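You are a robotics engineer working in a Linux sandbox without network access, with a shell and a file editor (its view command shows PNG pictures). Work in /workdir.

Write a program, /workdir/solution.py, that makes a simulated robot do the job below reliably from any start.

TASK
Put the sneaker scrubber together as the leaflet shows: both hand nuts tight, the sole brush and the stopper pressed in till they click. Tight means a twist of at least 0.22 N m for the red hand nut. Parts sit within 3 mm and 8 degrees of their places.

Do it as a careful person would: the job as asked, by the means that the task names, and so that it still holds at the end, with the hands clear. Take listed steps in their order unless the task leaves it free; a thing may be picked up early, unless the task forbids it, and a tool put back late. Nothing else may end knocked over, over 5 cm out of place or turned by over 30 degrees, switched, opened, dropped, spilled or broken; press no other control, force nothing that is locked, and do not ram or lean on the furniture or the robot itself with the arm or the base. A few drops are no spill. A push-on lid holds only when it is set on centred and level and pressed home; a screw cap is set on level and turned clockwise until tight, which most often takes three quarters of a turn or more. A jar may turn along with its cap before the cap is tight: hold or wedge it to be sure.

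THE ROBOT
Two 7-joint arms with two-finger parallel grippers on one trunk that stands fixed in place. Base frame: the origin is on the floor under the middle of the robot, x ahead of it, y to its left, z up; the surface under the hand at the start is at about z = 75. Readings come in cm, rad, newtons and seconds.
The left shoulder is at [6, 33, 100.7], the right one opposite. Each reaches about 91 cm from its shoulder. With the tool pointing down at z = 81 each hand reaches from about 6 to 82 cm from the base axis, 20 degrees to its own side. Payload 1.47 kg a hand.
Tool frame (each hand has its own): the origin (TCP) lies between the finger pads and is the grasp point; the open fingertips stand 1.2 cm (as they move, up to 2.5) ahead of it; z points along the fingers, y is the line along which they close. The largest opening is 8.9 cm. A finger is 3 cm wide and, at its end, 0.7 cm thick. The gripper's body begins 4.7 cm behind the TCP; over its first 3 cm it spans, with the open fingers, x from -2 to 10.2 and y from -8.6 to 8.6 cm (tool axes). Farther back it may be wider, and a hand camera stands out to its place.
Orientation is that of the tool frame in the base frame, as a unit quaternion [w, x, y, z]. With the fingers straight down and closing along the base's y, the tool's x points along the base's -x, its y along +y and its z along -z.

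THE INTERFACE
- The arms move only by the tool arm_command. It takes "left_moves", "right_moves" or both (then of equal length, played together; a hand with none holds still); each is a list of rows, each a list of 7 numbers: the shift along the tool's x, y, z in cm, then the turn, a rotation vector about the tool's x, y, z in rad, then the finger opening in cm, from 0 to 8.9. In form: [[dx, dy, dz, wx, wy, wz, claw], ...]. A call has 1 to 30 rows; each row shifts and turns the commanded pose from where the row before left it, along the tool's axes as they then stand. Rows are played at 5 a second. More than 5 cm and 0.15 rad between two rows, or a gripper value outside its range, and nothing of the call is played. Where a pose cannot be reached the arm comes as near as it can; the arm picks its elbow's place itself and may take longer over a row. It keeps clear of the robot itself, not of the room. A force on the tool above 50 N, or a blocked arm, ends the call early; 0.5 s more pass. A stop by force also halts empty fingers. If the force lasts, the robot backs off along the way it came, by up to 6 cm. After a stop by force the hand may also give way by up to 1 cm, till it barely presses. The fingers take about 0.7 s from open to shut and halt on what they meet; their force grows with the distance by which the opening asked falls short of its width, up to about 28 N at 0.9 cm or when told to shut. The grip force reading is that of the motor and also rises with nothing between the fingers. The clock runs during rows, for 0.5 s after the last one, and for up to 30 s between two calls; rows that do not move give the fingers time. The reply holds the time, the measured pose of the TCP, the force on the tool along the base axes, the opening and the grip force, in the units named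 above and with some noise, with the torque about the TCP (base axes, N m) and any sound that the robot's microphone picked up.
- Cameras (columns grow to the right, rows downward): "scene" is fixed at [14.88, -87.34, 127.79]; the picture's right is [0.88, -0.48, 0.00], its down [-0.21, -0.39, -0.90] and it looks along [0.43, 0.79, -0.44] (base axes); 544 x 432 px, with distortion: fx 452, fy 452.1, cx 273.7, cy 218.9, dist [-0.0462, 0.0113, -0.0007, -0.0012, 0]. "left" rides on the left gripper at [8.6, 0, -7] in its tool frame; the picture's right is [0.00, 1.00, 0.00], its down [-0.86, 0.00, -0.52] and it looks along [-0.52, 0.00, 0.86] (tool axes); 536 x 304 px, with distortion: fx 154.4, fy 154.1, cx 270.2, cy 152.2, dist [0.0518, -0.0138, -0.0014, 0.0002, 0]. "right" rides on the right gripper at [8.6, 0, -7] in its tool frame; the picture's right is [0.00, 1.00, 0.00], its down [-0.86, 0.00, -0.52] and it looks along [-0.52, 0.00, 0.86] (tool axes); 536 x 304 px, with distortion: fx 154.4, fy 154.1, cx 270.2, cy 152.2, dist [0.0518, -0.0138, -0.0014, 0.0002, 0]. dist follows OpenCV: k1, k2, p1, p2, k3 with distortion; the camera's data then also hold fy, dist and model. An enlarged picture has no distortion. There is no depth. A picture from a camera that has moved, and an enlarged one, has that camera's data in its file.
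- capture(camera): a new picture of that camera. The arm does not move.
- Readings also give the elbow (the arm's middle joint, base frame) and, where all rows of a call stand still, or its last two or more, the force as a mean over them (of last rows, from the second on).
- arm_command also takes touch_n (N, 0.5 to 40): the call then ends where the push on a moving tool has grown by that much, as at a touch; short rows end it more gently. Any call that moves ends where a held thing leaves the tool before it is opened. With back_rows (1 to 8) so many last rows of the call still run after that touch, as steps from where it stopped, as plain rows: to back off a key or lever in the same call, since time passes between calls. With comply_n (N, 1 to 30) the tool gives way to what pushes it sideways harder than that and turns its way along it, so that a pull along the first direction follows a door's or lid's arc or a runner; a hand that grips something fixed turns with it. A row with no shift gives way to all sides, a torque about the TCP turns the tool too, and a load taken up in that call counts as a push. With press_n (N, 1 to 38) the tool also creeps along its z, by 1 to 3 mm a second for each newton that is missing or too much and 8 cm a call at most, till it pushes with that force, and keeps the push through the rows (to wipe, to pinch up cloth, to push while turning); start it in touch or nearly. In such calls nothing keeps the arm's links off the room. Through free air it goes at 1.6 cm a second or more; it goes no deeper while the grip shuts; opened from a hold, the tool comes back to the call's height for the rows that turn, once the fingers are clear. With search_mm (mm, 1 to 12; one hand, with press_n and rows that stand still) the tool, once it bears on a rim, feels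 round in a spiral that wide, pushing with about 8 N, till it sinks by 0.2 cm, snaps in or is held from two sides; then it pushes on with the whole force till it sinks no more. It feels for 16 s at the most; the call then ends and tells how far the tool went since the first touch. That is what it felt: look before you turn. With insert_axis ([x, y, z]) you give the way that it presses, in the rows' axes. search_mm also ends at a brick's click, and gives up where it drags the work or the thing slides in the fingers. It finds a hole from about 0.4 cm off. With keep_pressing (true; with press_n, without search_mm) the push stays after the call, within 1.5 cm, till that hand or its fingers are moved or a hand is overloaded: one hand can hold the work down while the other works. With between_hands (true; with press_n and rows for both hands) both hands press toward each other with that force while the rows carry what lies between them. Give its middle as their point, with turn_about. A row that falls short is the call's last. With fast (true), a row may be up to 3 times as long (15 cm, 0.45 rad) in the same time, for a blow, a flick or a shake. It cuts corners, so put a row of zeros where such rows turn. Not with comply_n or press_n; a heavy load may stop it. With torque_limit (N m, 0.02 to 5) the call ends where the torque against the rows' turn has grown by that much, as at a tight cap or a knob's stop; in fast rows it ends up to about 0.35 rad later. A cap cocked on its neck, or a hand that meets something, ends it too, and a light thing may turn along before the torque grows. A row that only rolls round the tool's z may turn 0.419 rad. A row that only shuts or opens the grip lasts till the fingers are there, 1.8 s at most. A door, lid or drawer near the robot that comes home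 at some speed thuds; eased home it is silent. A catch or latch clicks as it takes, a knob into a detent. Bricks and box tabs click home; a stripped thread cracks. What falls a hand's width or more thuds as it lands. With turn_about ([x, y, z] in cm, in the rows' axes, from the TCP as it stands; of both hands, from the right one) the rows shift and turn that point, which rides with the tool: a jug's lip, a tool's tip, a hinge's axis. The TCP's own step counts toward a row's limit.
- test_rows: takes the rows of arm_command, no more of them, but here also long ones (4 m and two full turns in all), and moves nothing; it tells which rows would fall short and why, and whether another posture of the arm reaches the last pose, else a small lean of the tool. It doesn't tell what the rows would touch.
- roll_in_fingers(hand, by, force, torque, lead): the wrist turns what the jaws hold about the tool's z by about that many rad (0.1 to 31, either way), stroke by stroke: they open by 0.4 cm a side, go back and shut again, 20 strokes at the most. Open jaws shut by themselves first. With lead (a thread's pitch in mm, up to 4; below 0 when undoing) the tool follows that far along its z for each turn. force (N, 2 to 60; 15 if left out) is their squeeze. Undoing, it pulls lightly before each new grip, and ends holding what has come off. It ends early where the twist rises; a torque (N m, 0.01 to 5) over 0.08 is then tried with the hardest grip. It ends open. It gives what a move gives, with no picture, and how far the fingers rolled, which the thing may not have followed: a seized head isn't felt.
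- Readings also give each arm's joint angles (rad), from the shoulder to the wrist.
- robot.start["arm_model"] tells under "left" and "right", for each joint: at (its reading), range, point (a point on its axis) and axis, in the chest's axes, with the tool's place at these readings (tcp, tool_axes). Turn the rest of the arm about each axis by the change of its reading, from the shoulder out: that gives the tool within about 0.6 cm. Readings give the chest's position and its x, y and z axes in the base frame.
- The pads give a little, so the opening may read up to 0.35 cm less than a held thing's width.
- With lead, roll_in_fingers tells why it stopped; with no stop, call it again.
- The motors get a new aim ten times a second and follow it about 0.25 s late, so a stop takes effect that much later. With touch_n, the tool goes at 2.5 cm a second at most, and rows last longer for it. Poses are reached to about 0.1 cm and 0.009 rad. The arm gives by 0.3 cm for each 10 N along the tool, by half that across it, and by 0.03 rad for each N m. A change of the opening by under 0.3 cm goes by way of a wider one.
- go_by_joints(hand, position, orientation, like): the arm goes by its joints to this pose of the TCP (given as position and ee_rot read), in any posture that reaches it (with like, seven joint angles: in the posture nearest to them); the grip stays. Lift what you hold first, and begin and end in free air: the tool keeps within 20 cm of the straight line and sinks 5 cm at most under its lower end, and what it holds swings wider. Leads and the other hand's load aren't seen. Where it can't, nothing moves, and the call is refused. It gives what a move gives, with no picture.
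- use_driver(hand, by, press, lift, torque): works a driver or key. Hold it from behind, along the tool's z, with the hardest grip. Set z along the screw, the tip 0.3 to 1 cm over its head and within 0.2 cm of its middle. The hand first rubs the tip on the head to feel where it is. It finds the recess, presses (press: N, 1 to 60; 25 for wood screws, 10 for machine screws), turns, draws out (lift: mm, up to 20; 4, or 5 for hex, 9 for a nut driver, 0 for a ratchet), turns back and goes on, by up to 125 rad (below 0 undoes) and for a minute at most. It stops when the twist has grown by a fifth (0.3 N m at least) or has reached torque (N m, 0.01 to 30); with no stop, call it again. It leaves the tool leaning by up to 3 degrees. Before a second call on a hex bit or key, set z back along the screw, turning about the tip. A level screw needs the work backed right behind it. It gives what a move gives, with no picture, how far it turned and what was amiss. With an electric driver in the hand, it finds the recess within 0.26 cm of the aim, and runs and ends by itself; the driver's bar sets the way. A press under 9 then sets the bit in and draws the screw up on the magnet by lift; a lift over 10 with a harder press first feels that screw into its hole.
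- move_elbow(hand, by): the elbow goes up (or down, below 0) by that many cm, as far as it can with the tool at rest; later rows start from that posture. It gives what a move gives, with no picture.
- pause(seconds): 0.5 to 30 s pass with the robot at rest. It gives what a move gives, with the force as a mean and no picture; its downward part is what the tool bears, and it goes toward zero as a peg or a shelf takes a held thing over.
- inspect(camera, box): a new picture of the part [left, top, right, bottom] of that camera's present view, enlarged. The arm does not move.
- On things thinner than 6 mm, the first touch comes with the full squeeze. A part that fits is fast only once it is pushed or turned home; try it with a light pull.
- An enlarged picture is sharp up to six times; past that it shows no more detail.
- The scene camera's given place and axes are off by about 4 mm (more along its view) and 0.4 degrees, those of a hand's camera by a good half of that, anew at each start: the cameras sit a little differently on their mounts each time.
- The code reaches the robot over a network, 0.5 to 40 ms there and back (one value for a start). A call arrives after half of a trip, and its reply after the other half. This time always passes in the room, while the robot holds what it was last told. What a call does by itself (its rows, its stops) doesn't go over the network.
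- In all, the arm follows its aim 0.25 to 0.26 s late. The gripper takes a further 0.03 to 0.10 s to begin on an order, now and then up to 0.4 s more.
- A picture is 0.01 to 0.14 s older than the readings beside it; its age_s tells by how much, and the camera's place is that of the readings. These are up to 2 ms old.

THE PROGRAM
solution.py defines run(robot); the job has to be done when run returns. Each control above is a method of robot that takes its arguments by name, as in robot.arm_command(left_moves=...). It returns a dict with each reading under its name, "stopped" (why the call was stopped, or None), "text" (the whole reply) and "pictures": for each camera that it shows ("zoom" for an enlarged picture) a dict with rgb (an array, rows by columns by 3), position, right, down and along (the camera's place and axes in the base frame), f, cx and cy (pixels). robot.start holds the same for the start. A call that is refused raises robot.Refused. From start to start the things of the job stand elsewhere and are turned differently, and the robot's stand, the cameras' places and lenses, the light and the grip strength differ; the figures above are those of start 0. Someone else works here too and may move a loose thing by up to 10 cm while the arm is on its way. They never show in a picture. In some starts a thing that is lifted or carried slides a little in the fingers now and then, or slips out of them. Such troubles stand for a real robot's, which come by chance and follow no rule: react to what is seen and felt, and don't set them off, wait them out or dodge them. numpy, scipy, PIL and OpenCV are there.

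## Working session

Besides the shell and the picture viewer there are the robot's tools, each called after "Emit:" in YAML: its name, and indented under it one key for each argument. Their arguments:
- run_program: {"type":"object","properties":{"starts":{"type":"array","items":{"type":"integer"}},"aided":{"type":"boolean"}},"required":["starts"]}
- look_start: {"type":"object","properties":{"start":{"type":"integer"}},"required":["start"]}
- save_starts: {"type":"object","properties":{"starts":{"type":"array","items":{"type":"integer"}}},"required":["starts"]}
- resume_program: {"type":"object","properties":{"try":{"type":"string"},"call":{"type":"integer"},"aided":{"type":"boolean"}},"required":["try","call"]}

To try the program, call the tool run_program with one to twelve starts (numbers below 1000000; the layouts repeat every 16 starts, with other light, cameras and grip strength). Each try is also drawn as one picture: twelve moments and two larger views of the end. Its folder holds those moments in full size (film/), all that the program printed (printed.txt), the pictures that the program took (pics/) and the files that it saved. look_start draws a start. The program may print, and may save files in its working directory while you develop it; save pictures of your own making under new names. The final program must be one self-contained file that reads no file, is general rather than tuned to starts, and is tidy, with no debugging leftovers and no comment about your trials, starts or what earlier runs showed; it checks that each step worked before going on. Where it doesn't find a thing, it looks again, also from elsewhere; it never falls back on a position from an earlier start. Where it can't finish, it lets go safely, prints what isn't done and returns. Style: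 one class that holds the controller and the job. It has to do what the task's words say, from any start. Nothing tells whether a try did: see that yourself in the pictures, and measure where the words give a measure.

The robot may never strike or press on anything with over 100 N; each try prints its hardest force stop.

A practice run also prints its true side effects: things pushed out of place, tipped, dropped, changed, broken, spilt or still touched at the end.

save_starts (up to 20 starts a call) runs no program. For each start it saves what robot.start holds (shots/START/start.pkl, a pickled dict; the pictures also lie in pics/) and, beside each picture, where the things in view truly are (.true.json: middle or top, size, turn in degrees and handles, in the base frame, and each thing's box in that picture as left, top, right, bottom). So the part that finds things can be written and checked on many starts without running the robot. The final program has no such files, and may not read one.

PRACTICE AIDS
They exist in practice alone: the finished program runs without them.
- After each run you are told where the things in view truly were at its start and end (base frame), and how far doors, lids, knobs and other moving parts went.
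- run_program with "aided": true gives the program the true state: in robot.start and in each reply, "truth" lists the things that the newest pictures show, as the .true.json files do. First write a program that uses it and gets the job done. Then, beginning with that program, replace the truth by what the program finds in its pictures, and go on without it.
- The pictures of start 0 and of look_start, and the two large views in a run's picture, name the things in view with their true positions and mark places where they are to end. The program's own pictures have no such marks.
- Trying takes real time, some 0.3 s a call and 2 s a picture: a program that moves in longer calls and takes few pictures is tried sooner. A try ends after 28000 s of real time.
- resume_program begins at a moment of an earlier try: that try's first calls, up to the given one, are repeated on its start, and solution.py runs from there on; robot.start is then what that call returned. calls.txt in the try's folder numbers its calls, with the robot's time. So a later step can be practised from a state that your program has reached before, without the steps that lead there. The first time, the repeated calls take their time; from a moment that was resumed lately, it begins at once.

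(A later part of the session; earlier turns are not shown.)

```bash
cd /workdir; cat src/b_vision.py
```

```text
# ---------------------------------------------------------------- pictures

def mounted(view, mount):
    """The view with its camera placed by the tool's pose and the mount's small error."""
    turn = Rotation.from_rotvec(mount[3:]).as_matrix()
    return dict(view, eye=view["tcp"] + view["tool"] @ (CAMERA_AT + mount[:3]),
                axes=view["tool"] @ turn @ CAMERA_AXES)


def project(view, points):
    rays = (points - view["eye"]) @ view["axes"]
    return view["f"] * rays[..., :2] / rays[..., 2:] + [view["cx"], view["cy"]]


def make_grid(centre, half, scale):
    """A level raster with scale cells to the cm; rows run along x, columns along y."""
    cells = np.round(np.multiply(half, [scale, scale])).astype(int)
    return SimpleNamespace(origin=np.asarray(centre[:2]) - cells / scale,
                           shape=tuple(2 * cells + 1), scale=scale)


def grid_lines(grid):
    """The x of a grid's rows and the y of its columns."""
    return [start + np.arange(count) / grid.scale for start, count in zip(grid.origin, grid.shape)]


def flatten(view, image, grid, z):
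    """An image of the view's size laid out on the grid at height z; NaN where unseen."""
    lens = np.array([[view["f"], 0, view["cx"]], [0, view["f"], view["cy"]], [0, 0, 1]])
    plane = np.column_stack([[0, 1 / grid.scale, 0], [1 / grid.scale, 0, 0],
                             np.append(grid.origin, z) - view["eye"]])
    return cv2.warpPerspective(np.float32(image), lens @ view["axes"].T @ plane, grid.shape[::-1],
                               flags=cv2.INTER_LINEAR | cv2.WARP_INVERSE_MAP,
                               borderValue=(np.nan,) * 3)


def painted(rgb, paint):
    """Mask of one paint in an image whose colours are relative to the table's."""
    hue, saturation, value = cv2.split(cv2.cvtColor(np.nan_to_num(rgb), cv2.COLOR_RGB2HSV))
    if paint == "grey":
        return np.float32((saturation < 0.25) & (value > 0))
    middle, spread, least = PAINTS[paint]
    return np.float32((abs(wrap(hue - middle, 360)) < spread) & (saturation > least))


def slope(image):
    """The gradient of a flattened image, as complex numbers."""
    along_x, along_y = np.gradient(image, axis=(0, 1))
    return np.nan_to_num(along_x + 1j * along_y)


def edges(rgb):
    """Edge strength from 0 to about 1, as complex numbers of twice the normal's angle."""
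    field = (slope(cv2.GaussianBlur(np.log(rgb + 0.1), (0, 0), 0.8)) ** 2).mean(2)
    return field / (cv2.dilate(abs(field), np.ones((3, 3))) + 0.025 ** 2)


def correlate(field, kernel):
    """The field's mean under a kernel, at every cell; both may be complex."""
    kernel = kernel / abs(kernel).sum()
    total = cv2.filter2D(np.float32(field.real), -1, np.float32(kernel.real), borderType=cv2.BORDER_CONSTANT)
    if np.iscomplexobj(kernel):
        total += cv2.filter2D(np.float32(field.imag), -1, np.float32(kernel.imag), borderType=cv2.BORDER_CONSTANT)
    return total


def offsets(reach, scale):
    """The cells of a kernel as complex numbers x + iy."""
    steps = np.arange(-int(reach * scale + 3), int(reach * scale + 3) + 1) / scale
    return steps[:, None] + 1j * steps


def annulus(inner, outer, scale):
    """Kernel for the edges that run round the centre between two radii."""
    cells = offsets(outer, scale)
    outside = (abs(cells) - np.clip(abs(cells), inner, outer)) * scale
    return np.exp(-2 * outside ** 2 + 2j * np.angle(cells))


def peaks(score, least, scale):
    """The cells at which a map is highest within 1.5 cm."""
    return np.argwhere((score > least) & (score == cv2.dilate(score, np.ones((int(3 * scale) | 1,) * 2))))


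def silhouettes(kind, yaw, sight, scale):
    """Kernels that cover the cylinders of a part fallen towards yaw, as seen along sight."""
    axes = Rotation.from_euler("yz", [lean(kind), yaw]).as_matrix()
    rim, masks = np.exp(1j * np.arange(24) * TURN / 24), []
    for radius, *ends in PROFILES[kind]:
        mask = np.zeros(offsets(1.5 * kind.radius + 0.4, scale).shape, np.float32)
        points = np.array([[p.real, p.imag, end - kind.height / 2] for p in radius * rim for end in ends]) @ axes.T
        cells = (points - points[:, 2:] * sight / sight[2])[:, 1::-1] * scale + len(mask) // 2
        cv2.fillConvexPoly(mask, cv2.convexHull(np.int32(16 * cells)), 1, cv2.LINE_8, 4)
        masks.append(cv2.GaussianBlur(mask, (0, 0), 0.4 + 0.03 * scale))
    return np.dstack(masks)


def find_round(view, kind, grid, z):
    """Turned parts standing at height z, told by their paint, circles and smooth top face."""
    scale, face = grid.scale, kind.width / 2
    top = flatten(view, view["rgb"], grid, z + kind.height)
    field = edges(top)
    if kind is STOPPER:
        flange = edges(flatten(view, view["rgb"], grid, z + 0.9))
        second = correlate(flange, annulus(kind.radius, kind.radius, scale))
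        plain = abs(annulus(0, 0.4, scale))
    else:
        second = correlate(field, annulus(BORE - 0.03, BORE + 0.03, scale))
        plain = abs(annulus(BORE + 0.35, face - 0.3, scale))
    cues = [correlate(field, annulus(face - 0.03, face, scale)), second, 1 - 2 * correlate(abs(field), plain)]
    cover = correlate(painted(top, kind.paint), plain)
    score = np.cbrt(np.prod(np.clip(cues, 0, 1), 0)) * np.clip(2 * cover - 0.2, 0, 1)
    cells = np.indices(grid.shape)
    found = []
    for peak in peaks(score, 0.25, scale):
        distance = np.hypot(*(cells - peak[:, None, None])) / scale
        if kind in (BLACK, WHITE) and view["eye"][2] - z > 30:
            bristles, around = (np.nan_to_num(top[abs(distance - r) < 0.4, 1]) for r in (2.7, 5.4))
            if (np.percentile(bristles, 70) < 0.55 * np.percentile(around, 70)) != (kind is BLACK):
                continue
        weight = np.maximum(score - 0.8 * score[tuple(peak)], 0) * (distance < 3 / scale)
        middle = grid.origin + (cells * weight).sum((1, 2)) / weight.sum() / scale
        flats = (field[abs(distance - BORE) < 0.1] ** 3).sum()
        found.append(Part(kind, np.append(middle, z), np.angle(flats) / 6, UPRIGHT, score[tuple(peak)]))
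    return found


def find_solid(view, kind, grid, z):
    """The nut or the sole brush standing at height z, told by its painted cross-section."""
    levels, size, rigour = ((0.9, 2.2), (3.15, 3.35), 3) if kind is NUT else ((0.1, 2.4), (SOLE.width, SOLE_LENGTH), 2)
    mask = np.min([painted(flatten(view, view["rgb"], grid, z + h), kind.paint) for h in levels], 0)
    speck = np.ones((int(0.3 * grid.scale) | 1,) * 2)
    mask = cv2.morphologyEx(cv2.morphologyEx(np.uint8(mask), cv2.MORPH_CLOSE, speck), cv2.MORPH_OPEN, speck)
    found = []
    for outline in cv2.findContours(mask, cv2.RETR_EXTERNAL, cv2.CHAIN_APPROX_NONE)[0]:
        hull = np.float32(cv2.convexHull(outline)[:, 0, ::-1] / grid.scale)
        middle, sides, degrees = cv2.minAreaRect(hull)
        score = 1 - rigour * abs((np.sort(sides) + 1 / grid.scale) / size - 1).max()
        if score > 0.25:
            yaw = np.radians(degrees + 90 * (sides[0] > sides[1]))
            at = np.append(grid.origin + middle, z)
            inverted = kind is NUT and shows_collar(view, at, grid.scale) > 0.25
            found.append(Part(kind, at, yaw, INVERTED if inverted else UPRIGHT, score))
    return found


def shows_collar(view, at, scale):
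    """Whether a nut shows the two circles of its underside."""
    field = edges(flatten(view, view["rgb"], make_grid(at, NUT.radius, scale), at[2] + NUT.height))
    return np.minimum(*(correlate(field, annulus(r - 0.03, r + 0.03, scale)) for r in (0.42, 1.1))).max()


def tone(rgb, kind):
    """What sets a part off from the table: its paint or, if it is grey, its darkness."""
    return -10 * np.log(rgb[..., 1] + 0.1) if kind.paint == "grey" else painted(rgb, kind.paint)


def find_lying(view, kind, grid, z):
    """Parts on their sides at height z, told by their outline; the yaw is where the top points."""
    scale, level = min(grid.scale, 20), z + kind.radius
    blots = np.nan_to_num(tone(flatten(view, view["rgb"], grid, level), kind))
    near, far = (cv2.GaussianBlur(blots, (0, 0), spread * kind.radius * grid.scale) for spread in (0.5, 1.5))
    found = []
    for peak in peaks(near - far, 0.5 if kind.paint == "grey" else 0.1, grid.scale):
        middle = np.append(grid.origin + peak / grid.scale, level)
        patch = make_grid(middle, 1.5 * kind.radius + 1, scale)
        rgb = flatten(view, view["rgb"], patch, level)
        field, paint = edges(rgb), painted(rgb, kind.paint)
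        inward = slope(cv2.GaussianBlur(tone(rgb, kind), (0, 0), 0.08 * scale))
        inward /= abs(inward) + 1 / scale

        def rate(yaw):
            shapes = silhouettes(kind, yaw, middle - view["eye"], scale)
            cues = correlate(inward, slope(shapes.max(2))), 1.5 * correlate(field, (slope(shapes) ** 2).sum(2))
            return np.sqrt(np.prod(np.clip(cues, 0, 1), 0)) * correlate(paint, shapes.max(2))

        score, frame = best_frame(patch, np.radians(np.arange(0, 360, 7.5)), rate)
        found.append(Part(kind, np.append(frame[:2], z), frame[2], LYING, score))
    return [part for part in found if part.score > 0.35]


def find_parts(view, kind, centre, half, lying=False):
    """Parts of a kind within half of centre, their undersides at its height; best first."""
    scale = min(40.0, view["f"] / np.linalg.norm(view["eye"] - centre))
    grid = make_grid(centre, np.add(half, kind.radius + 1), scale)
    find = find_lying if lying else find_solid if kind in (NUT, SOLE) else find_round
    found = [part for part in find(view, kind, grid, centre[2]) if np.all(abs(part.at - centre)[:2] <= half)]
    return sorted(found, key=lambda part: -part.score)


def mosaic(views, z, measure, pool=np.nanmean):
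    """A measure of the pictures over the whole table at height z, and its coarse grid."""
    fine, coarse = (make_grid((60, 0), (42, 66), scale) for scale in (10, 2))
    layers = []
    for view in views:
        rgb = flatten(view, view["rgb"], fine, z)
        layer = np.pad(np.where(np.isnan(rgb[..., 0]), np.nan, measure(rgb)), 2, "edge")
        layers.append(layer.reshape(coarse.shape[0], 5, -1, 5).mean((1, 3)))
    layers = np.array(layers)
    layers[:, np.isnan(layers).all(0)] = 0
    return pool(layers, 0), coarse


def best_frame(grid, yaws, rate):
    """The frame (x, y, yaw) at which the map that rate gives for a yaw is highest."""
    best = (-np.inf, None)
    for yaw in yaws:
        _, score, _, cell = cv2.minMaxLoc(rate(yaw))
        if score > best[0]:
            best = score, np.append(grid.origin + np.divide(cell[::-1], grid.scale), yaw)
    return best


def find_base(views):
    """Score and rough frame of the base, from its edges and its teal rim."""
    field, grid = mosaic(views, PLATE, edges)
    teal, _ = mosaic(views, PLATE, lambda rgb: painted(rgb, "teal"), np.nanmax)
    points, normals = base_edges(1000 * UP)
    cells = offsets(17, grid.scale)

    def rate(yaw):
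        outline = np.zeros_like(cells)
        rows, columns, _ = np.round(points @ spin(yaw).T * grid.scale).astype(int).T + len(cells) // 2
        outline[rows, columns] = ((normals[:, 0] + 1j * normals[:, 1]) * np.exp(1j * yaw)) ** 2
        local = cells * np.exp(-1j * yaw)
        beyond = np.maximum(abs(local.real) - PLATE_HALF[0], abs(local.imag) - PLATE_HALF[1])
        return correlate(field, outline) + 0.2 * correlate(teal, 1.0 * (abs(beyond - 0.2) < 0.3))

    return best_frame(grid, np.radians(np.arange(0, 360, 2)), rate)


def find_leaflet(views, base):
    """Frame of the middle of the leaflet's foot: a straight edge with print behind it."""
    field, grid = mosaic(views, TABLE, edges)
    busy, _ = mosaic(views, TABLE, lambda rgb: abs(edges(rgb)) > 0.6)
    behind = grid_lines(grid)[0][:, None] > base[0] + 10
    cells = offsets(LEAFLET_HALF + 5, grid.scale)

    def rate(yaw):
        local = cells * np.exp(-1j * yaw)
        within = abs(local.imag) < LEAFLET_HALF
        sheet = within & (abs(local.real - 1.5) < 1.5)
        around = ~sheet & (abs(local.imag) < LEAFLET_HALF + 4) & (abs(local.real + 0.5) < 2.5)
        foot = (within & (abs(local.real) < 0.4)) * np.exp(2j * yaw)
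        return behind * (correlate(field, foot) + correlate(busy, 1.0 * sheet) - 2 * correlate(busy, 1.0 * around))

    return best_frame(grid, np.radians(np.arange(-30, 31, 1.5)), rate)[1]


def find_wall(views, berths):
    """The y of the table's left edge, along which a wall may stand."""
    field, grid = mosaic(views, TABLE, edges)
    _, y = grid_lines(grid)
    straight = -field.real.mean(0) * (y > max(berth[1] for berth in berths))
    return y[straight > 0.6 * straight.max()][0] if straight.max() > 0.12 else y[-1]


def find_clutter(views, berths, parts):
    """Level distance to whatever else stands beside the kit, as a map with its grid."""
    def foreign(rgb):
        _, saturation, value = cv2.split(cv2.cvtColor(np.nan_to_num(rgb, nan=1.0), cv2.COLOR_RGB2HSV))
        table = cv2.morphologyEx(value, cv2.MORPH_CLOSE, np.ones((101, 101)))
        return (value < 0.7 * np.minimum(table, 1.1)) | (saturation > 0.3)

    taken = 0
    for z in (TABLE, TABLE + 6):
        share, grid = mosaic(views, z, foreign, np.nanmin)
        taken = taken | np.uint8(share > 0.5)
    x, y = grid_lines(grid)
    sideways = [berth[1] for berth in berths]
    taken[taken.mean(1) > 0.4] = 0  # the floor in front of the table
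    taken[:, (taken.mean(0) > 0.4) | ((y > min(sideways)) & (y < max(sideways)))] = 0
    for part in parts:
        taken[np.hypot(x[:, None] - part.at[0], y - part.at[1]) < part.kind.radius + 2.5] = 0
    taken = cv2.morphologyEx(taken, cv2.MORPH_OPEN, cv2.getStructuringElement(cv2.MORPH_ELLIPSE, (5, 5)))
    return cv2.distanceTransform(1 - taken, cv2.DIST_L2, 5) / grid.scale, grid


def trace_base(view, base, reach):
    """Where the base's edges lie within reach pixels of where they are expected."""
    points, normals = base_edges(to_frame(base, view["eye"]))
    pixels = project(view, to_world(base, points))
    tangents = project(view, to_world(base, points + 0.01 * np.cross(normals, UP))) - pixels
    across = tangents[:, ::-1] * [1, -1] / np.linalg.norm(tangents, axis=1)[:, None]
    steps = np.arange(-reach - 2, reach + 2.01, 0.25)
    lines = np.float32(pixels[:, None] + steps[:, None] * across[:, None])
    red = cv2.remap(cv2.GaussianBlur(view["rgb"][..., 0], (0, 0), 0.7), lines, None,
                    cv2.INTER_LINEAR, borderValue=np.nan)
    rise = np.nan_to_num(4 * gaussian_filter1d(red, 2, axis=1, order=1)[:, 7:-7])
    rows, best = np.arange(len(rise)), rise[:, 1:-1].argmax(1) + 1
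    before, peak, after = (rise[rows, best + k] for k in (-1, 0, 1))
    shift = steps[best + 7] + 0.125 * np.clip((before - after) / (before - 2 * peak + after - 1e-9), -2, 2)
    seen = (peak > 0.02) & (peak >= np.maximum(before, after))
    return points[seen], (pixels + shift[:, None] * across)[seen], across[seen]


def fit_base(views, base, mounts, reaches, free_mounts):
    """Fit the base's frame, and if asked the cameras' mounts, to its edges in the views.

    Also gives the number of edge points per view that agree with the result.
    """
    def unpack(x):
        return dict(zip(HANDS, x[3:].reshape(2, 6))) if free_mounts else mounts

    def misses(x):
        return np.concatenate([
            ((project(mounted(view, unpack(x)[view["hand"]]), to_world(x, points)) - pixels) * across).sum(1)
            for view, (points, pixels, across) in zip(views, traces)])

    x = np.concatenate([base] + [mounts[hand] for hand in HANDS if free_mounts])
    guess, trust = x, np.array(([0.1, 0.1, 1] + 2 * [0.3, 0.3, 0.3, 9, 9, 9])[:len(x)])
    for reach in reaches:
        traces = [trace_base(mounted(view, unpack(x)[view["hand"]]), x, reach) for view in views]
        x = least_squares(lambda x: np.append(misses(x), trust * (x - guess)), x, loss="cauchy", f_scale=reach / 5).x
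    return x[:3], unpack(x), (abs(misses(x)) < 0.6).sum() / len(views)
```

```bash
cd /workdir; cat src/c_arm.py; sed -n 1,300p src/d_job.py
```

```text
# ---------------------------------------------------------------- arms and hands

def fingertip(opening):
    """How far the fingertips stand ahead of the TCP."""
    return np.sqrt(5.5 ** 2 - (opening / 2 - 0.9) ** 2) - 3.004


def grip_offset(kind, tilt):
    """The middle of a held part's underside, in the tool frame."""
    inset = 1.5 * (1 - tilt / (np.pi / 4)) ** 1.5
    level = np.stack([inset, 0 * inset, 0 * inset - kind.floor], -1)
    return np.einsum("...i,...ij->...j", level, attitude(0, tilt)) + [-1.5, 0, fingertip(kind.width)]


def rolling_offsets(part, tilts):
    """The same before and after a quarter roll, with the pads just clear of the table both times."""
    kind, downs = part.kind, -attitude(0, tilts)[:, 2]
    middles = np.roll([kind.radius, kind.height / 2], part.rest == INVERTED)
    depths = abs(downs) @ [1.5, 0, fingertip(kind.width)] + 0.15 - middles
    return np.linalg.pinv(downs) @ depths + middles[:, None] * downs


def grips(part):
    """The ways to hold a part: its heading, and tilts and offsets for picking up and putting down."""
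    kind, headings = part.kind, np.radians(np.arange(-170, 171, 5))
    if part.rest == LYING or kind.fold == 2:
        headings = wrap(part.yaw + (kind.fold == 2) * TURN / 4 + np.array([0, TURN / 2]))
    if part.rest == UPRIGHT:
        holds = [([tilt] * 2, [grip_offset(kind, tilt)] * 2) for tilt in np.radians(kind.tilts)]
    else:
        tilts = np.radians(-35) + np.array([0, lean(kind)])
        holds = [(pair, rolling_offsets(part, pair)) for pair in (tilts, tilts[::-1])]
    # From each side, only one of the two rolls brings a lying part's top up.
    match = zip if part.rest == LYING and kind in (STOPPER, NUT) else product
    return map(np.array, zip(*[(heading, *hold) for heading, hold in match(headings, holds)]))


def loose_grip(kind):
    """The opening at which the fingers pass a part freely."""
    return min(kind.width + 1.3, WIDEST)


def lowest_hold(kind):
    """How low a part's underside can be held before a spindle's tip nears the camera."""
    return max(kind.seat, SPINDLE_TOP - 12.2 - kind.floor) if kind in STACK else kind.seat


def stance(point, heading, tilt, offset):
    """The stance(s) that bring a point of the tool frame, offset, to a point of the room."""
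    heading, tilt = np.broadcast_arrays(heading, tilt)
    tcp = point - np.einsum("...ij,...j->...i", attitude(heading, tilt), offset)
    return np.concatenate([tcp, heading[..., None], tilt[..., None]], -1)


def at_height(point, z):
    return np.multiply(point, [1, 1, 0]) + np.multiply.outer(z, UP)


def hand_shape(opening):
    """Balls (x, y, z, radius) in the tool frame that cover the gripper and its camera."""
    tip, pad = fingertip(opening), opening / 2
    finger = [[x, pad + 0.55, tip - back, 0.75] for x in (-0.9, 0.9) for back in (0.6, 2.0, 3.4)]
    finger += [[0, pad + 1.6, tip - 5.2, 1.7], [0, 3.6 + 0.82 * pad, tip - 7.3, 1.7], [0, 4, -7, 2]]
    body = [[0.4, 0, -7, 2.8], [0, 0, -10, 4], [0, 0, -14, 4.3], [0, 0, -19, 4.7], [0, 0, -24, 5.2],
            [-4.3, 0, -10, 2.2], [9, 0, -8.3, 2.2], [6.2, 0, -10.5, 1.3]]
    return np.vstack([finger, np.multiply(finger, [1, -1, 1, 1]), body])


def chain(arm, joints):
    """TCP, tool axes, joint axes and joint points for rows of joint angles."""
    turn, shift, axes, points = np.tile(arm["chest_axes"], (len(joints), 1, 1)), arm["chest"], [], []
    for axis, point, angle in zip(arm["axis"], arm["point"], (joints - arm["at"]).T):
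        axes.append(turn @ axis)
        points.append(turn @ point + shift)
        turn = turn @ Rotation.from_rotvec(np.outer(angle, axis)).as_matrix()
        shift = points[-1] - turn @ point
    return turn @ arm["tcp"] + shift, turn @ arm["tool_axes"].T, np.stack(axes, 1), np.stack(points, 1)


def follow(arm, joints, stances):
    """The least change of the joints towards nearby stances, as the arm itself makes it."""
    wanted = attitude(stances[:, 3], stances[:, 4])
    for _ in range(3):
        tcp, tool, axes, points = chain(arm, joints)
        effect = np.concatenate([np.cross(axes, tcp[:, None] - points) / 100, axes], 2)
        error = np.hstack([(stances[:, :3] - tcp) / 100, np.cross(tool, wanted, axis=1).sum(2) / 2])
        step = effect @ np.linalg.solve(effect.transpose(0, 2, 1) @ effect + 1e-5 * np.eye(6), error[..., None])
        joints = joints + np.clip(step[..., 0], -0.4, 0.4)
    return joints


def balls(tcp, tool, axes, points, shape):
    """Centres and radii of the balls that cover a hand, its wrist, its forearm and its elbow."""
    wrist = np.array([[0, 2, 4.6], [0, -2, 4.6], [0, -6, 4.6], [-6, -5, 4.8], [-12, -2.5, 5.2], [-18, 0, 5.8]])
    links = np.array([[0, 0.45, 0.55, 3.8], [0.72, 0.28, 0, 8.5], [1, 0, 0, 10.5]])
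    centres = [tcp[:, None] + shape[:, :3] @ tool.transpose(0, 2, 1),
               points[:, [4]] + wrist[:, :2] @ axes[:, 4:6], links[:, :3] @ points[:, [3, 4, 6]]]
    return np.concatenate(centres, 1), np.concatenate([shape[:, 3], wrist[:, 2], links[:, 3]])


def outside(*lengths):
    """Distance from a block, given the signed distances from its faces."""
    return np.sqrt(sum(np.maximum(length, 0) ** 2 for length in lengths))


class ScrubberAssembly:
    """Finds the kit, plans each hand's way and fits the parts one after another."""

    PARK_JOINTS = [-0.28, -0.68, 0.26, 2.41, 0.23, 0.89, -0.13]
    CLEAR = SPINDLE_TOP + 2.5
    DETOUR = 20  # the cost of setting a part down on the way

    def __init__(self, robot):
        self.robot = robot
        self.reading = robot.start
        self.arms, self.aim, self.stance, self.opening = {}, {}, {}, {}
        for hand in HANDS:
            self.arms[hand] = {key: np.array(value, float) for key, value in robot.start["arm_model"][hand].items()}
            self.arms[hand].update(chest=np.array(robot.start["chest position"]),
                                   chest_axes=np.transpose(robot.start["chest axes"]))
            self.stance[hand], self.opening[hand] = np.zeros(5), 8.0
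            self.resync(hand)
        self.mounts = {hand: np.zeros(6) for hand in HANDS}
        self.white = {}
        self.base = self.leaflet = self.wall = self.clutter = self.route = None
        self.parts, self.berths, self.snags, self.todo = [], [], [], list(STEPS)
        self.turned, self.last_seen = {}, np.array([55.0, 0.0])

    # ------------------------------------------------------------ moving

    def sense(self, hand, name):
        return np.array(self.reading[f"{hand}_{name}"], float)

    def pose(self, hand):
        return self.sense(hand, "position"), Rotation.from_quat(np.roll(self.sense(hand, "ee_rot"), -1)).as_matrix()

    def resync(self, hand):
        """Take the measured pose as the commanded one, as the robot does after a stop."""
        tcp, tool = self.aim[hand] = self.pose(hand)
        heading = self.stance[hand][3]
        heading += wrap(np.arctan2(tool[0, 1], -tool[1, 1]) - heading)
        self.stance[hand] = np.array([*tcp, heading, np.arcsin(tool[2, 0])])

    def move(self, hand, *goals, opening=None, step=4.0, swing=0.14, still=0, exact=True, **guard):
        """Go straight from stance to stance. A guard's stop gives False; other stops raise."""
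        self.opening[hand] = opening = float(self.opening[hand] if opening is None else opening)
        rows = []
        for goal in goals:
            change = goal - self.stance[hand]
            count = int(max(np.linalg.norm(change[:3]) / step, np.linalg.norm(change[3:]) / swing)) + 1
            for point in np.linspace(self.stance[hand], goal, count + 1)[1:]:
                tcp, tool = self.aim[hand]
                # The robot rounds each row, so the remainder is carried into the next one.
                shift = np.round((point[:3] - tcp) @ tool, 2)
                turn = np.round(Rotation.from_matrix(tool.T @ attitude(*point[3:])).as_rotvec(), 3)
                self.aim[hand] = tcp + tool @ shift, tool @ Rotation.from_rotvec(turn).as_matrix()
                rows.append([*shift.tolist(), *turn.tolist(), opening])
            self.stance[hand] = np.array(goal)
        rows += [[0.0] * 6 + [opening]] * still
        heard = ""
        for first in range(0, len(rows), 30):
            self.reading = self.robot.arm_command(**{hand + "_moves": rows[first:first + 30]}, **guard)
            heard = self.reading["text"] = heard + self.reading["text"]
            stopped = self.reading["stopped"]
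            if stopped or "out of reach" in heard:
                self.resync(hand)
                if "asked" in stopped if stopped else not exact:
                    return False
                raise RuntimeError(stopped or "a pose was out of reach")
        return True

    def rise(self, hand, z, **options):
        """Lift the TCP straight up to z, or as near as the arm gets, unless it is higher already."""
        goal = self.stance[hand].copy()
        goal[2] = z
        return self.stance[hand][2] >= z or self.move(hand, goal, exact=False, **options)

    def park(self, hand):
        """Bring an empty hand out of the way, with its elbow tucked in and its wrist mid-range."""
        home = np.array([46.0, 31.0 * HANDS[hand], 110.0, 0.0, 0.5])
        tool = attitude(*home[3:])
        if abs(self.stance[hand] - home).max() < 0.3:
            return
        self.rise(hand, 104.0)
        if self.stance[hand][2] < self.CLEAR + 3:
            raise RuntimeError(f"the {hand} hand does not get clear of the spindles")
        try:
            self.reading = self.robot.go_by_joints(
                hand=hand, position=home[:3].tolist(), like=self.PARK_JOINTS,
                orientation=np.roll(Rotation.from_matrix(tool).as_quat(), 1).tolist())
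        except self.robot.Refused:
            self.move(hand, home)
        self.stance[hand], self.aim[hand] = home, (home[:3], tool)
        if self.reading["stopped"]:
            self.resync(hand)
            raise RuntimeError(self.reading["stopped"])

    def park_hands(self):
        for hand in HANDS:
            self.park(hand)

    def use(self, hand):
        """Leave the table to one hand."""
        self.park("right" if hand == "left" else "left")

    # ------------------------------------------------------------ looking

    def snap(self, hand, box):
        """An enlarged picture from a hand, its colours relative to the table's."""
        picture = self.robot.inspect(camera=hand, box=[float(edge) for edge in box])["pictures"]["zoom"]
        white = self.white.setdefault(hand, np.median(picture["rgb"], (0, 1)) + 1.0)
        tcp, tool = self.pose(hand)
        return mounted(dict(picture, rgb=np.float32(picture["rgb"] / white), hand=hand, tcp=tcp, tool=tool),
                       self.mounts[hand])

    def look(self, hand, point, radius):
        """An enlarged picture of what lies within radius of a point."""
        tcp, tool = self.pose(hand)
        camera = mounted(dict(self.robot.start["pictures"][hand], tcp=tcp, tool=tool), self.mounts[hand])
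        size = np.array(camera["rgb"].shape[1::-1])
        depth = (point - camera["eye"]) @ camera["axes"][:, 2]
        half = size * np.clip(radius * camera["f"] / depth / size[1], 1 / 12, 0.49)
        middle = np.clip(project(camera, point), half, size - half - 0.01)
        return self.snap(hand, [*(middle - half), *(middle + half)])

    def spot(self, hand, kind, point, within):
        """A close look for a part whose underside should be near a point."""
        view = self.look(hand, point + kind.height * UP, kind.radius + within)
        found = find_parts(view, kind, point, within)
        if kind in PROFILES and point[2] <= PLATE and not (found and found[0].score > 0.4):
            found = find_parts(view, kind, point, within, lying=True) or found
        return found[0] if found else None

    def overlook(self, x, y):
        """A picture of a stretch of the table from high above."""
        hand, ahead = "left" if y > 5 else "right", max(x - 76, 0)
        self.use(hand)
        self.rise(hand, 104.0)
        self.move(hand, stance([x - ahead, y, 117 + ahead / 7], 0.0, 0.26 + ahead / 42, CAMERA_AT),
                  opening=WIDEST, still=3)
        return dict(self.snap(hand, [170, 48, 372, 165]), middle=np.array([x - 1, y, 0]))

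    def room(self, points):
        """Level distance from whatever does not belong to the kit."""
        distances, grid = self.clutter
        cells = np.moveaxis((points[..., :2] - grid.origin) * grid.scale, -1, 0)
        return map_coordinates(distances, cells, order=1, mode="nearest")

    def plausible(self, part):
        """Whether a part can lie where it seems to: not in the leaflet's print, the base or other things."""
        if self.clutter and self.room(part.at[None]) < 0.3:
            return False
        along, across, _ = to_frame(self.base, part.at)
        behind, aside, _ = to_frame(self.leaflet, part.at)
        if abs(along) > BODY_HALF[0] or abs(across) > BODY_HALF[1]:
            return part.at[2] < PLATE and (behind < 0 or abs(aside) > LEAFLET_HALF)
        fixture = np.hypot(abs(along) - SPINDLE_X, across) < 4 or np.hypot(along, across - SOCKET_Y) < 1.5
        return part.at[2] > TABLE and not fixture

    def note_parts(self, views, levels):
        """Put the loose parts that the views show on the list, in place of what was there."""
        found = [part for view in views for kind in KINDS if self.needed(kind) for z in levels
                 for part in find_parts(view, kind, at_height(view["middle"], z), TILE_HALF)]
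        fresh = []
        for part in sorted(found, key=lambda part: -part.score):
            if part.score > 0.45 and self.plausible(part) and not overlaps(part, fresh):
                fresh.append(part)
        self.parts = fresh + [part for part in self.parts if not overlaps(part, fresh)]

    def note_lying(self, view, kind):
        """Add a part that lies on its side to the list, if a close look bears out what the view suggests."""
        hints = [part for z in (TABLE, PLATE)
                 for part in find_parts(view, kind, at_height(view["middle"], z), TILE_HALF, lying=True)
                 if self.plausible(part) and not overlaps(part, self.parts)]
        seen = [self.spot(view["hand"], kind, hint.at, 1.0) for hint in sorted(hints, key=lambda part: -part.score)[:4]]
        self.parts += sorted((part for part in seen if part and part.score > 0.45), key=lambda part: -part.score)[:1]

    def survey(self):
        """Find the base, the leaflet and the parts, and calibrate both cameras on the base."""
        spots = [(58, 30), (75, 30), (40, 30), (58, -40), (40, -40), (40, -3), (58, -3), (75, -3), (75, -40)]
        tiles = [self.overlook(x, y) for x, y in spots]
        score, base = find_base(tiles)
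        if score < 0.25:
            raise RuntimeError("the base is not in sight")
        middle, views = to_world(base, PLATE * UP), []
        for hand in ("right", "left"):
            self.use(hand)
            away = middle - self.arms[hand]["point"][0]
            for turn, tilt, z in ((-0.8, 0.4, 111.0), (0.0, 0.78, 114.0), (0.0, 0.3, 118.0), (0.8, 0.4, 111.0)):
                heading = np.arctan2(away[1], away[0]) + turn * HANDS[hand]
                self.move(hand, stance(at_height(middle - [6, 0, 0], z), heading, tilt, CAMERA_AT), still=5)
                views.append(self.look(hand, middle, 11))
        base, mounts, agreeing = fit_base(views, base, self.mounts, (14, 6, 2.5, 2), True)
        if agreeing < 50:
            raise RuntimeError("the base could not be measured")
        self.base, self.mounts = base, mounts
        tiles = [mounted(tile, mounts[tile["hand"]]) for tile in tiles]
        self.leaflet = find_leaflet(tiles, base)
        self.parts = []
        self.note_parts(tiles, [TABLE])
        self.berths += [part.at for part in self.parts] + [to_world(base, TABLE * UP)]
        self.wall, self.clutter = find_wall(tiles, self.berths), find_clutter(tiles, self.berths, self.parts)
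        self.park("left")

    def needed(self, kind):
        return sum(wanted is kind and place not in self.turned for wanted, place in self.todo)

    def loose(self, kind):
        """The likeliest parts of a kind, as many as are still needed."""
        parts = sorted((part for part in self.parts if part.kind is kind), key=lambda part: -part.score)
        return parts[:self.needed(kind)]

    def forget(self, part):
        self.parts = [other for other in self.parts if other is not part]
        self.last_seen = part.at

    def search(self, kind):
        """Look over the table, from where a part was last seen outwards, until none of a kind is missing."""
        near = np.clip(self.last_seen[:2], (36, -52), (88, 30))
        spots = [(x, y) for x in (36, 50, 63, 76, 88) for y in (-42, -18, 6, 30)]
        for x, y in [near] + sorted(spots, key=lambda spot: np.linalg.norm((spot - near) * [2, 1])):
            if len(self.loose(kind)) == self.needed(kind):
                break
            view = self.overlook(x, y)
            self.note_parts([view], [TABLE, PLATE])
            if kind in PROFILES and len(self.loose(kind)) < self.needed(kind):
                self.note_lying(view, kind)
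        self.park_hands()

    def base_in_place(self):
        """Whether a parked hand still sees the base where it was measured."""
        for hand in ("right", "left"):
            view = self.look(hand, to_world(self.base, PLATE * UP), 11)
            base, _, agreeing = fit_base([view], self.base, self.mounts, (5, 2.5, 2), False)
            if agreeing > 50 and abs((base - self.base) * [1, 1, SPINDLE_X]).max() < 0.2:
                return True
        return False

    # ------------------------------------------------------------ planning

    def posts(self, part=None, place=None):
        """Upright cylinders (x, y, radius, top) to avoid, but for one part and one place."""
        posts = [[*other.at[:2], other.kind.radius, other.at[2] + other.kind.height]
                 for other in self.parts if other.score > 0.55 and not (part and other.at is part.at)]
        posts += [[*to_world(self.base, at)[:2], 0.7, SPINDLE_TOP] for kind, at in STEPS if kind is NUT and at != place]
        posts += [[*to_world(self.base, at)[:2], kind.radius, kind.seat + kind.height]
                  for kind, at in STEPS if at != place and (kind, at) not in self.todo]
        return np.array(posts)

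    def hazard(self, hand, joints, stances, shape, posts):
        """Cost of postures: it grows near obstacles and the arm's limits, and is huge at them."""
        arm, idle = self.arms[hand], "right" if hand == "left" else "left"
        tcp, tool, axes, points = chain(arm, joints)
        centres, radii = balls(tcp, tool, axes, points, shape)
        x, y, z = centres.transpose(2, 0, 1)[..., None]
        along, across, height = to_frame(self.base, centres).transpose(2, 0, 1)
        behind, aside, _ = to_frame(self.leaflet, centres).transpose(2, 0, 1)
        gaps = np.min([
            outside(self.room(centres), height - CLUTTER_TOP),
            outside(np.hypot(x - posts[:, 0], y - posts[:, 1]) - posts[:, 2], z - posts[:, 3]).min(2),
            outside(abs(along) - BODY_HALF[0], abs(across) - BODY_HALF[1], height - PLATE),
            outside(0.95 * (LEAFLET_LEAN * (height - TABLE) - behind) - 0.5,
                    abs(aside) - LEAFLET_HALF - 0.5, height - LEAFLET_TOP),
            outside(x - 53, 21 - y * HANDS[idle], 106 - z)[..., 0],
            self.wall - 0.5 - y[..., 0]], 0) - radii
        slack = np.minimum(joints - arm["range"][:, 0], arm["range"][:, 1] - joints)
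        limbs = np.linalg.norm(points[:, [3, 4, 4]] - points[:, [1, 3, 1]], axis=2)
        spare = limbs @ [1, 1, -1]
        lost = np.linalg.norm(tcp - stances[:, :3], axis=1) > 0.3
        cost = (np.maximum(2 - gaps, 0) ** 2).sum(1) + (np.maximum(2.5 - 5 * slack, 0) ** 2).sum(1)
        cost += 0.3 * np.maximum(5 - spare, 0) ** 2 + 20 * np.maximum(0.5 - gaps.min(1), 0)
        return cost + BARRED * ((gaps.min(1) < -0.15) | (slack.min(1) < 0.15) | (spare < 1.2) | lost)

    def rehearse(self, hand, joints, start, goals, shape, posts, steps):
        """Simulate straight moves, one per row of goals; gives the last joints and the costs."""
        joints, worst, travel = np.broadcast_to(joints, (len(goals), 7)), 0, 0
        for share in np.arange(1, steps + 1) / steps:
            stances = start + share * (goals - start)
            before, joints = joints, follow(self.arms[hand], joints, stances)
            travel = travel + abs(joints - before).sum(1)
            worst = np.maximum(worst, self.hazard(hand, joints, stances, shape, posts))
        return joints, worst + 0.2 * travel

    def reachable(self, hand, stances):
        """Ask the robot itself whether it can follow a way."""
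        way = np.vstack([self.stance[hand], stances])
        way = np.vstack([np.linspace(a, b, 4, endpoint=False) for a, b in zip(way, way[1:])] + [way[-1]])
        tools = attitude(way[:, 3], way[:, 4])
        rows = [[*((b[:3] - a[:3]) @ tool).tolist(), *Rotation.from_matrix(tool.T @ then).as_rotvec().tolist(), 5.0]
                for a, b, tool, then in zip(way, way[1:], tools, tools[1:])]
        return "short" not in self.robot.test_rows(**{hand + "_moves": rows})["text"]

    def routes(self, hand, part, place):
        """The best ways for one hand to take a part and bring it to its place or to one on the table."""
        kind, goal, final = part.kind, to_world(self.base, place), (part.kind, place) in STEPS
        heights = (PLATE + 7, self.CLEAR) if final and kind not in STACK else (self.CLEAR,)
        pick, tilts, offsets = (np.repeat(column, len(heights), 0) for column in grips(part))
        tilt, offset, height = tilts[:, 0], offsets[:, 0], np.resize(heights, len(pick))
        compromise = (np.radians(kind.tilts[0]) - tilt) * (part.rest == UPRIGHT)
        over = stance(at_height(part.at, height), pick, np.maximum(tilt + np.clip(compromise, 0, 0.25), 0.25), offset)
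        low, grasp = (stance(part.at + z * UP, pick, tilt, offset) for z in (4, 0))
        wide, posts = hand_shape(loose_grip(kind)), self.posts(part)
        joints, cost = self.rehearse(hand, self.sense(hand, "joint angles"), self.stance[hand], over, wide, posts, 10)
        lowered, descent = self.rehearse(hand, joints, over, low, wide, posts, 5)
        cost += descent + self.rehearse(hand, lowered, low, grasp, wide, posts, 2)[1]
```

```bash
cd /workdir; sed -n 300,650p src/d_job.py
```

```text
        cost += descent + self.rehearse(hand, lowered, low, grasp, wide, posts, 2)[1]
        cost += 8 * abs(compromise) - 0.1 * HANDS[hand] * goal[1] + (0 if final else self.DETOUR)
        # Where a grip went wrong, the next one differs from it and leads to the open table first.
        for snag in self.snags:
            likeness = np.exp(-((grasp - snag) * [0.2, 0.2, 0.2, 2, 2]) ** 2)
            cost += 2 * self.DETOUR * (likeness.prod(1) + final * likeness[:, :3].prod(1))

        period = TURN / (kind.fold or 12)
        turns = wrap(self.base[2] - part.yaw, period) * (kind.fold > 0) + period * np.arange(-9, 10)
        index, turn = (a.ravel() for a in np.meshgrid(np.argsort(cost)[:32], turns))
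        keep = (abs(pick[index] + turn) < 3.3) & (cost[index] < BARRED)
        index, put = index[keep], (pick[index] + turn)[keep]
        if not len(index):
            return []
        above, home = (stance(at_height(goal, z), put, tilts[index, 1], offsets[index, 1])
                       for z in (height[index], lowest_hold(kind) if final else TABLE))
        joints, carry = self.rehearse(hand, joints[index], over[index], above, wide, posts, 10)
        cost = cost[index] + carry + self.rehearse(hand, joints, above, home, wide, self.posts(part, place), 4)[1]
        return [SimpleNamespace(hand=hand, source=part.at, kind=kind, place=place, final=final, cost=cost[k],
                                tilt=tilt[i], offset=offset[i], pick=pick[i], put=put[k],
                                way=Way(over[i], low[i], grasp[i], over[i], above[k], home[k]))
                for k in np.argsort(cost)[:12] for i in [index[k]] if cost[k] < BARRED]

    def choose(self, routes):
        """The cheapest route that the robot can follow."""
        for route in sorted(routes, key=lambda route: route.cost):
            if self.reachable(route.hand, route.way):
                return route
        raise RuntimeError("no hand has a free way")

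    def open_place(self, part):
        """The roomiest place for a part between the spots where the kit was laid out."""
        spots = np.array([(one + other) / 2 for one in self.berths for other in self.berths])
        places, posts = to_frame(self.base, spots), self.posts(part)
        room = np.min([outside(*(abs(places[:, :2]) - BODY_HALF).T) - 3, -to_frame(self.leaflet, spots)[:, 0] - 6,
                       (np.linalg.norm(spots[:, None, :2] - posts[:, :2], axis=2) - posts[:, 2]).min(1)], 0)
        best = np.argmax(np.minimum(room, part.kind.radius + 4) - 0.05 * np.linalg.norm(spots[:, :2] - (45, 0), axis=1))
        return (*places[best, :2], 0)

    def options(self, hands, part, place):
        """Routes to a part's place or, if it lies awkwardly for that, out to the open table."""
        routes = [route for hand in hands if part.rest == UPRIGHT for route in self.routes(hand, part, place)]
        if all(route.cost > self.DETOUR for route in routes):
            kind = part.kind._replace(tilts=(30, 45, 38, 22, 15, 8, 0))
            twins = [part._replace(kind=kind) if part.rest == UPRIGHT else part]
            if part.kind is SOLE:
                twins.append(part._replace(kind=kind._replace(width=SOLE_LENGTH), yaw=part.yaw + TURN / 4))
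            for hand, twin in product(hands, twins):
                routes += self.routes(hand, twin, self.open_place(part))
        return routes

    def strokes(self, hand, place):
        """The best ways for one hand to turn a nut, from the heading pick back to the heading put."""
        nut, shape = to_world(self.base, place), hand_shape(loose_grip(NUT))
        grid = np.meshgrid(np.arange(-30, 181, 15), (60, 90, 120, 180), (0, 15, 25, 35))
        pick, sweep, tilt = (np.radians(a.ravel()) for a in grid)
        offset = grip_offset(NUT, tilt)
        way = [stance(at_height(nut, z), heading, tilt, offset) for z, heading in
               ((self.CLEAR + 1, pick), (NUT.seat, pick), (NUT.seat, pick - sweep), (self.CLEAR + 3, pick - sweep))]
        joints, start, cost = self.sense(hand, "joint angles"), self.stance[hand], 25 / sweep
        for goals, steps in zip(way, (10, 1, 14, 1)):
            joints, more = self.rehearse(hand, joints, start, goals, shape, self.posts(place=place), steps)
            start, cost = goals, cost + more
        return [SimpleNamespace(hand=hand, source=None, kind=NUT, place=place, cost=cost[i], tilt=tilt[i],
                                offset=offset[i], pick=pick[i], put=pick[i] - sweep[i],
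                                way=[goals[i] for goals in way])
                for i in np.argsort(cost)[:6] if cost[i] < BARRED]

    # ------------------------------------------------------------ handling

    def bring(self, point, heading, **options):
        """Move the hand at work so that the underside of its part comes to a point."""
        route = self.route
        return self.move(route.hand, stance(point, heading, route.tilt, route.offset), **options)

    def target(self, z):
        return at_height(to_world(self.base, self.route.place), z)

    def held_at(self):
        tcp, tool = self.pose(self.route.hand)
        return tcp + tool @ self.route.offset

    def holding(self):
        route = self.route
        return (self.opening[route.hand] < route.kind.width
                and abs(self.sense(route.hand, "gripper_width") - route.kind.width) < 0.45)

    def approach(self, kind, place):
        """Bring a hand over a part of the kind, look at it and settle the route."""
        if not self.loose(kind):
            raise RuntimeError("none is in sight")
        side = to_world(self.base, place)[1] - self.base[1]
        for part in sorted(self.loose(kind), key=lambda part: -side * part.at[1]):
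            routes = self.options(HANDS, part, place)
            if routes:
                break
        self.forget(part)
        self.route = route = self.choose(routes)
        self.move(route.hand, route.way.over, opening=loose_grip(route.kind), still=3)
        seen = self.spot(route.hand, kind, part.at, 4.0)
        if not seen or seen.score < 0.4:
            raise RuntimeError("it is not where it was")
        self.route = self.choose(self.options([route.hand], seen, place))
        return seen

    def pick(self, part):
        """Go down over a part, make sure that it is still there, and grip it."""
        route, kind = self.route, part.kind
        hand = route.hand
        strayed = all(np.linalg.norm(berth - part.at) > 1.5 for berth in self.berths)
        self.move(hand, route.way.over, opening=loose_grip(route.kind), step=3)
        free = self.move(hand, route.way.low, step=3, still=3, **({"touch_n": 6} if strayed else {}))
        if free and part.rest == UPRIGHT:
            seen = self.spot(hand, kind, part.at, 1.2)
            if not seen or seen.rest != UPRIGHT or (kind.fold and abs(wrap(seen.yaw - part.yaw, TURN / kind.fold)) > 0.12):
                raise RuntimeError("it is not where it was")
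            if kind.fold == 6 or np.linalg.norm(seen.at - part.at) > 0.3:
                route.source = seen.at
        if not (free and self.bring(route.source, route.pick, step=0.4, still=3, touch_n=5)):
            self.snags.append(route.way.grasp)
            # A part that leans on another is met early; it can still be taken to the open table.
            if route.final or self.held_at()[2] > route.source[2] + 1.5:
                raise RuntimeError("the hand met something")
            self.rise(hand, self.stance[hand][2] + 0.2)
        self.move(hand, opening=0, still=3)
        if not self.holding():
            raise RuntimeError("the grip missed")
        tcp, tool = self.pose(hand)
        route.offset = (route.source - tcp) @ tool * [1, 0, 1]

    def line_up(self):
        """Hover just over the place, and measure how the part sits in the fingers."""
        route = self.route
        hand, kind = route.hand, route.kind
        z = SPINDLE_TOP + 1.0 if kind in STACK else PLATE + 2.0
        self.bring(self.target(z + 1.5), route.put, step=1.5)
        if not self.bring(self.target(z), route.put, step=0.5, still=4, touch_n=6) or not self.holding():
            raise RuntimeError("it has slid in the fingers")
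        seen = self.spot(hand, kind, self.held_at(), 1.2)
        if seen and (kind.fold == 6 or np.linalg.norm(seen.at - self.held_at()) > 0.35):
            tcp, tool = self.pose(hand)
            route.offset = (seen.at - tcp) @ tool
        if seen and kind.fold == 6:
            route.put += wrap(self.base[2] - seen.yaw, TURN / 6)
        self.bring(self.target(z - 0.3), route.put, step=0.3, still=2, touch_n=6)

    def thread(self):
        """Lower a bored part down its spindle, easing it wherever it catches."""
        route = self.route
        low, nudge, twist, last = lowest_hold(route.kind), np.zeros(3), 0.0, np.inf
        for attempt in range(8):
            for z, step in ((max(low - 0.3, HEX_TOP - 1), 0.25), (low - 0.2, 0.45)):
                if self.held_at()[2] > z and not self.bring(self.target(z) + nudge, route.put + twist, step=step,
                                                            still=1, touch_n=min(8 + 2 * attempt, 12)):
                    break
            height = self.held_at()[2]
            if not self.holding():
                raise RuntimeError("it slipped out of the fingers")
            # A part that has slid down in the fingers meets its seat early, each time at the same height.
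            if height < low + 0.2 or (route.kind is not NUT and height < low + 1.2 and abs(height - last) < 0.12):
                return
            self.move(route.hand, still=4)
            if height > SPINDLE_TOP - 0.6:
                nudge = 0.07 * np.sqrt(attempt) * spin(2.4 * attempt)[:, 0]
            else:
                nudge = np.clip(nudge + 0.02 * at_height(self.sense(route.hand, "force"), 0), -0.2, 0.2)
                twist = np.radians(4) * (attempt // 2) * (-1) ** attempt
            self.bring(self.target(height + 0.4) + nudge, route.put + twist, step=0.2)
            last = height
        raise RuntimeError("it does not go down the spindle")

    def press(self):
        """Push the stopper or the sole brush home until it clicks."""
        route = self.route
        hand = route.hand
        self.bring(self.target(route.kind.seat - 0.5), route.put, step=0.12, still=2, touch_n=10)
        if "snap" not in self.reading["text"]:
            self.reading = self.robot.arm_command(**{hand + "_moves": [[0.0] * 7] * 3}, press_n=15, search_mm=5,
                                                  insert_axis=(-self.aim[hand][1][2]).tolist())
            self.resync(hand)
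        if "snap" not in self.reading["text"]:
            raise RuntimeError("it did not click")

    def set_down(self, goal):
        """Lower the hand towards a stance until its part rests, and let go."""
        self.move(self.route.hand, goal + [0, 0, 3, 0, 0], step=3)
        self.move(self.route.hand, goal - [0, 0, 0.1, 0, 0], step=0.3, still=1, touch_n=4)
        self.last_seen = self.held_at()
        self.release()

    def release(self):
        route = self.route
        width = np.clip(self.sense(route.hand, "gripper_width") + 0.4, loose_grip(route.kind), WIDEST)
        self.move(route.hand, opening=width, still=1)
        self.rise(route.hand, self.CLEAR + 4, step=2.5)

    def seated(self):
        """Whether the part is seen on its spindle from straight above."""
        route = self.route
        for z in (112.5, 116.0, 120.0):
            self.move(route.hand, stance(self.target(z), route.put, route.tilt, CAMERA_AT), still=2, exact=False)
            if self.spot(route.hand, route.kind, self.target(route.kind.seat), 0.6):
                return True
        return False

    def sweep(self, heading, sink=0.0, swing=0.13, **options):
        """Swing the hand round the nut to a heading, ending at the height that its thread has reached."""
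        route, start = self.route, self.stance[self.route.hand]
        z = max(NUT.seat - PITCH * self.turned[route.place] / TURN, NUT.seat - 0.85) - sink
        count = int(abs(heading - start[3]) / swing) + 1
        begin = start[3], start[2] + (attitude(*start[3:]) @ route.offset)[2]
        headings, heights = np.linspace(begin, (heading, z), count + 1)[1:].T
        return self.move(route.hand, *stance(self.target(heights), headings, route.tilt, route.offset), **options)

    def twist(self):
        """The torque with which the nut holds against being tightened."""
        hand = self.route.hand
        lever = (self.sense(hand, "position") - self.target(0)) / 100
        return (self.sense(hand, "ft_torque") + np.cross(lever, self.sense(hand, "force")))[2]

    def snug(self):
        """Go on turning the gripped nut in small steps; whether its twist is then well over tight."""
        route, twists = self.route, [0.0, 0.0]
        while min(twists[-2:]) < 1.5 * TIGHT and self.stance[route.hand][3] > route.put:
            self.sweep(self.stance[route.hand][3] - 0.05, still=2)
            twists.append(self.twist())
        return np.sort(twists)[-2] > 1.4 * TIGHT

    def stroke(self, start, end, limit):
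        """Grip the nut at one heading and turn it towards another; whether it has become tight."""
        route = self.route
        hand, turned = route.hand, self.turned[route.place]
        self.sweep(start, still=1)
        self.move(hand, opening=0, still=1)
        if not self.holding():
            del self.turned[route.place]
            raise RuntimeError("the nut is not on the spindle")
        sink = PITCH * (start - end) / TURN + 0.08 * (turned < TURN)
        free = self.sweep(end, sink, 0.13 if turned < 5.5 * TURN else 0.08, torque_limit=limit)
        self.turned[route.place] = max(turned + start - self.stance[hand][3], 0.0)
        tight = not free and end < start and self.snug()
        self.move(hand, opening=loose_grip(NUT), still=1)
        return tight

    def screw(self, place):
        """Turn a nut down for as long as the arm keeps its posture; True once it is tight."""
        self.park_hands()
        self.route = route = self.choose([stroke for hand in HANDS for stroke in self.strokes(hand, place)])
        hand = route.hand
        self.move(hand, route.way[0], opening=loose_grip(NUT))
        if not self.move(hand, route.way[1], step=0.5, still=2, touch_n=5):
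            raise RuntimeError("the hand met something")
        tight, postures = False, []
        while not tight and (not postures or np.ptp(postures, axis=0).max() < 0.2):
            if self.turned[place] > 12 * TURN:
                raise RuntimeError("the nut does not tighten")
            tight = self.stroke(route.pick, route.put, 1.1 * TIGHT)
            postures.append(self.sense(hand, "joint angles"))
        if tight and self.turned[place] < 4 * TURN:
            self.stroke(route.put, route.pick, 4 * TIGHT)
            raise RuntimeError("the nut jammed before it was down")
        self.release()
        return tight

    def put_back(self):
        """Return a part that is still in the fingers to where it lay; False if it is gone or caught."""
        route = self.route
        if route.source is None or not self.holding():
            return False
        if not self.rise(route.hand, route.way.above[2], step=0.5, touch_n=8):
            return False
        self.snags.append(route.way.grasp)
        self.move(route.hand, route.way.over, route.way.low, step=3)
        self.set_down(stance(route.source, route.pick, route.tilt, route.offset))
        return True

    def clear_hands(self):
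        """After a setback, empty the hand at work and park both, as far as that can be done."""
        steps = [self.put_back, self.release] if self.route else []
        for step in steps + [lambda hand=hand: self.park(hand) for hand in HANDS]:
            try:
                step()
            except (RuntimeError, self.robot.Refused) as setback:
                print(f"Clearing the hands: {setback}")

    # ------------------------------------------------------------ the job

    def fit(self, kind, place):
        """Fetch a part and put it in its place; False if it was only righted or moved into the open."""
        self.search(kind)
        self.pick(self.approach(kind, place))
        route = self.route
        self.move(route.hand, route.way.lifted, route.way.above, step=3)
        if not route.final:
            self.set_down(route.way.home)
            self.snags = []
            return False
        try:
            self.line_up()
            if kind in STACK:
                self.thread()
            else:
                self.press()
        except RuntimeError:
            # A part that got away over its spindle may well have slid down it.
            if kind not in STACK or self.put_back():
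                raise
        self.release()
        if kind in STACK and not self.seated():
            raise RuntimeError("it is not seen on its spindle")
        self.route = None
        return True

    def install(self, kind, place):
        """One go at having a part in its place; True once it is."""
        self.park_hands()
        if self.base is None or not self.base_in_place():
            self.survey()
        if place not in self.turned and not self.fit(kind, place):
            return False
        if kind is NUT:
            self.turned.setdefault(place, 0.0)
            while not self.screw(place):
                pass
        return True

    def attempt(self, kind, place):
        self.route = None
        try:
            return self.install(kind, place)
        except (RuntimeError, self.robot.Refused) as setback:
            print(f"{kind.name}: {setback}")
            self.clear_hands()
            return False

    def work(self):
        for hand in HANDS:
            self.rise(hand, 111.0)
        while self.todo and any(self.attempt(*self.todo[0]) for _ in range(10)):
            self.todo.pop(0)
        self.route = None
        self.clear_hands()


def run(robot):
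    job = ScrubberAssembly(robot)
    job.work()
    print("Not done: " + ", ".join(kind.name for kind, _ in job.todo) if job.todo else "The scrubber is assembled.")
```

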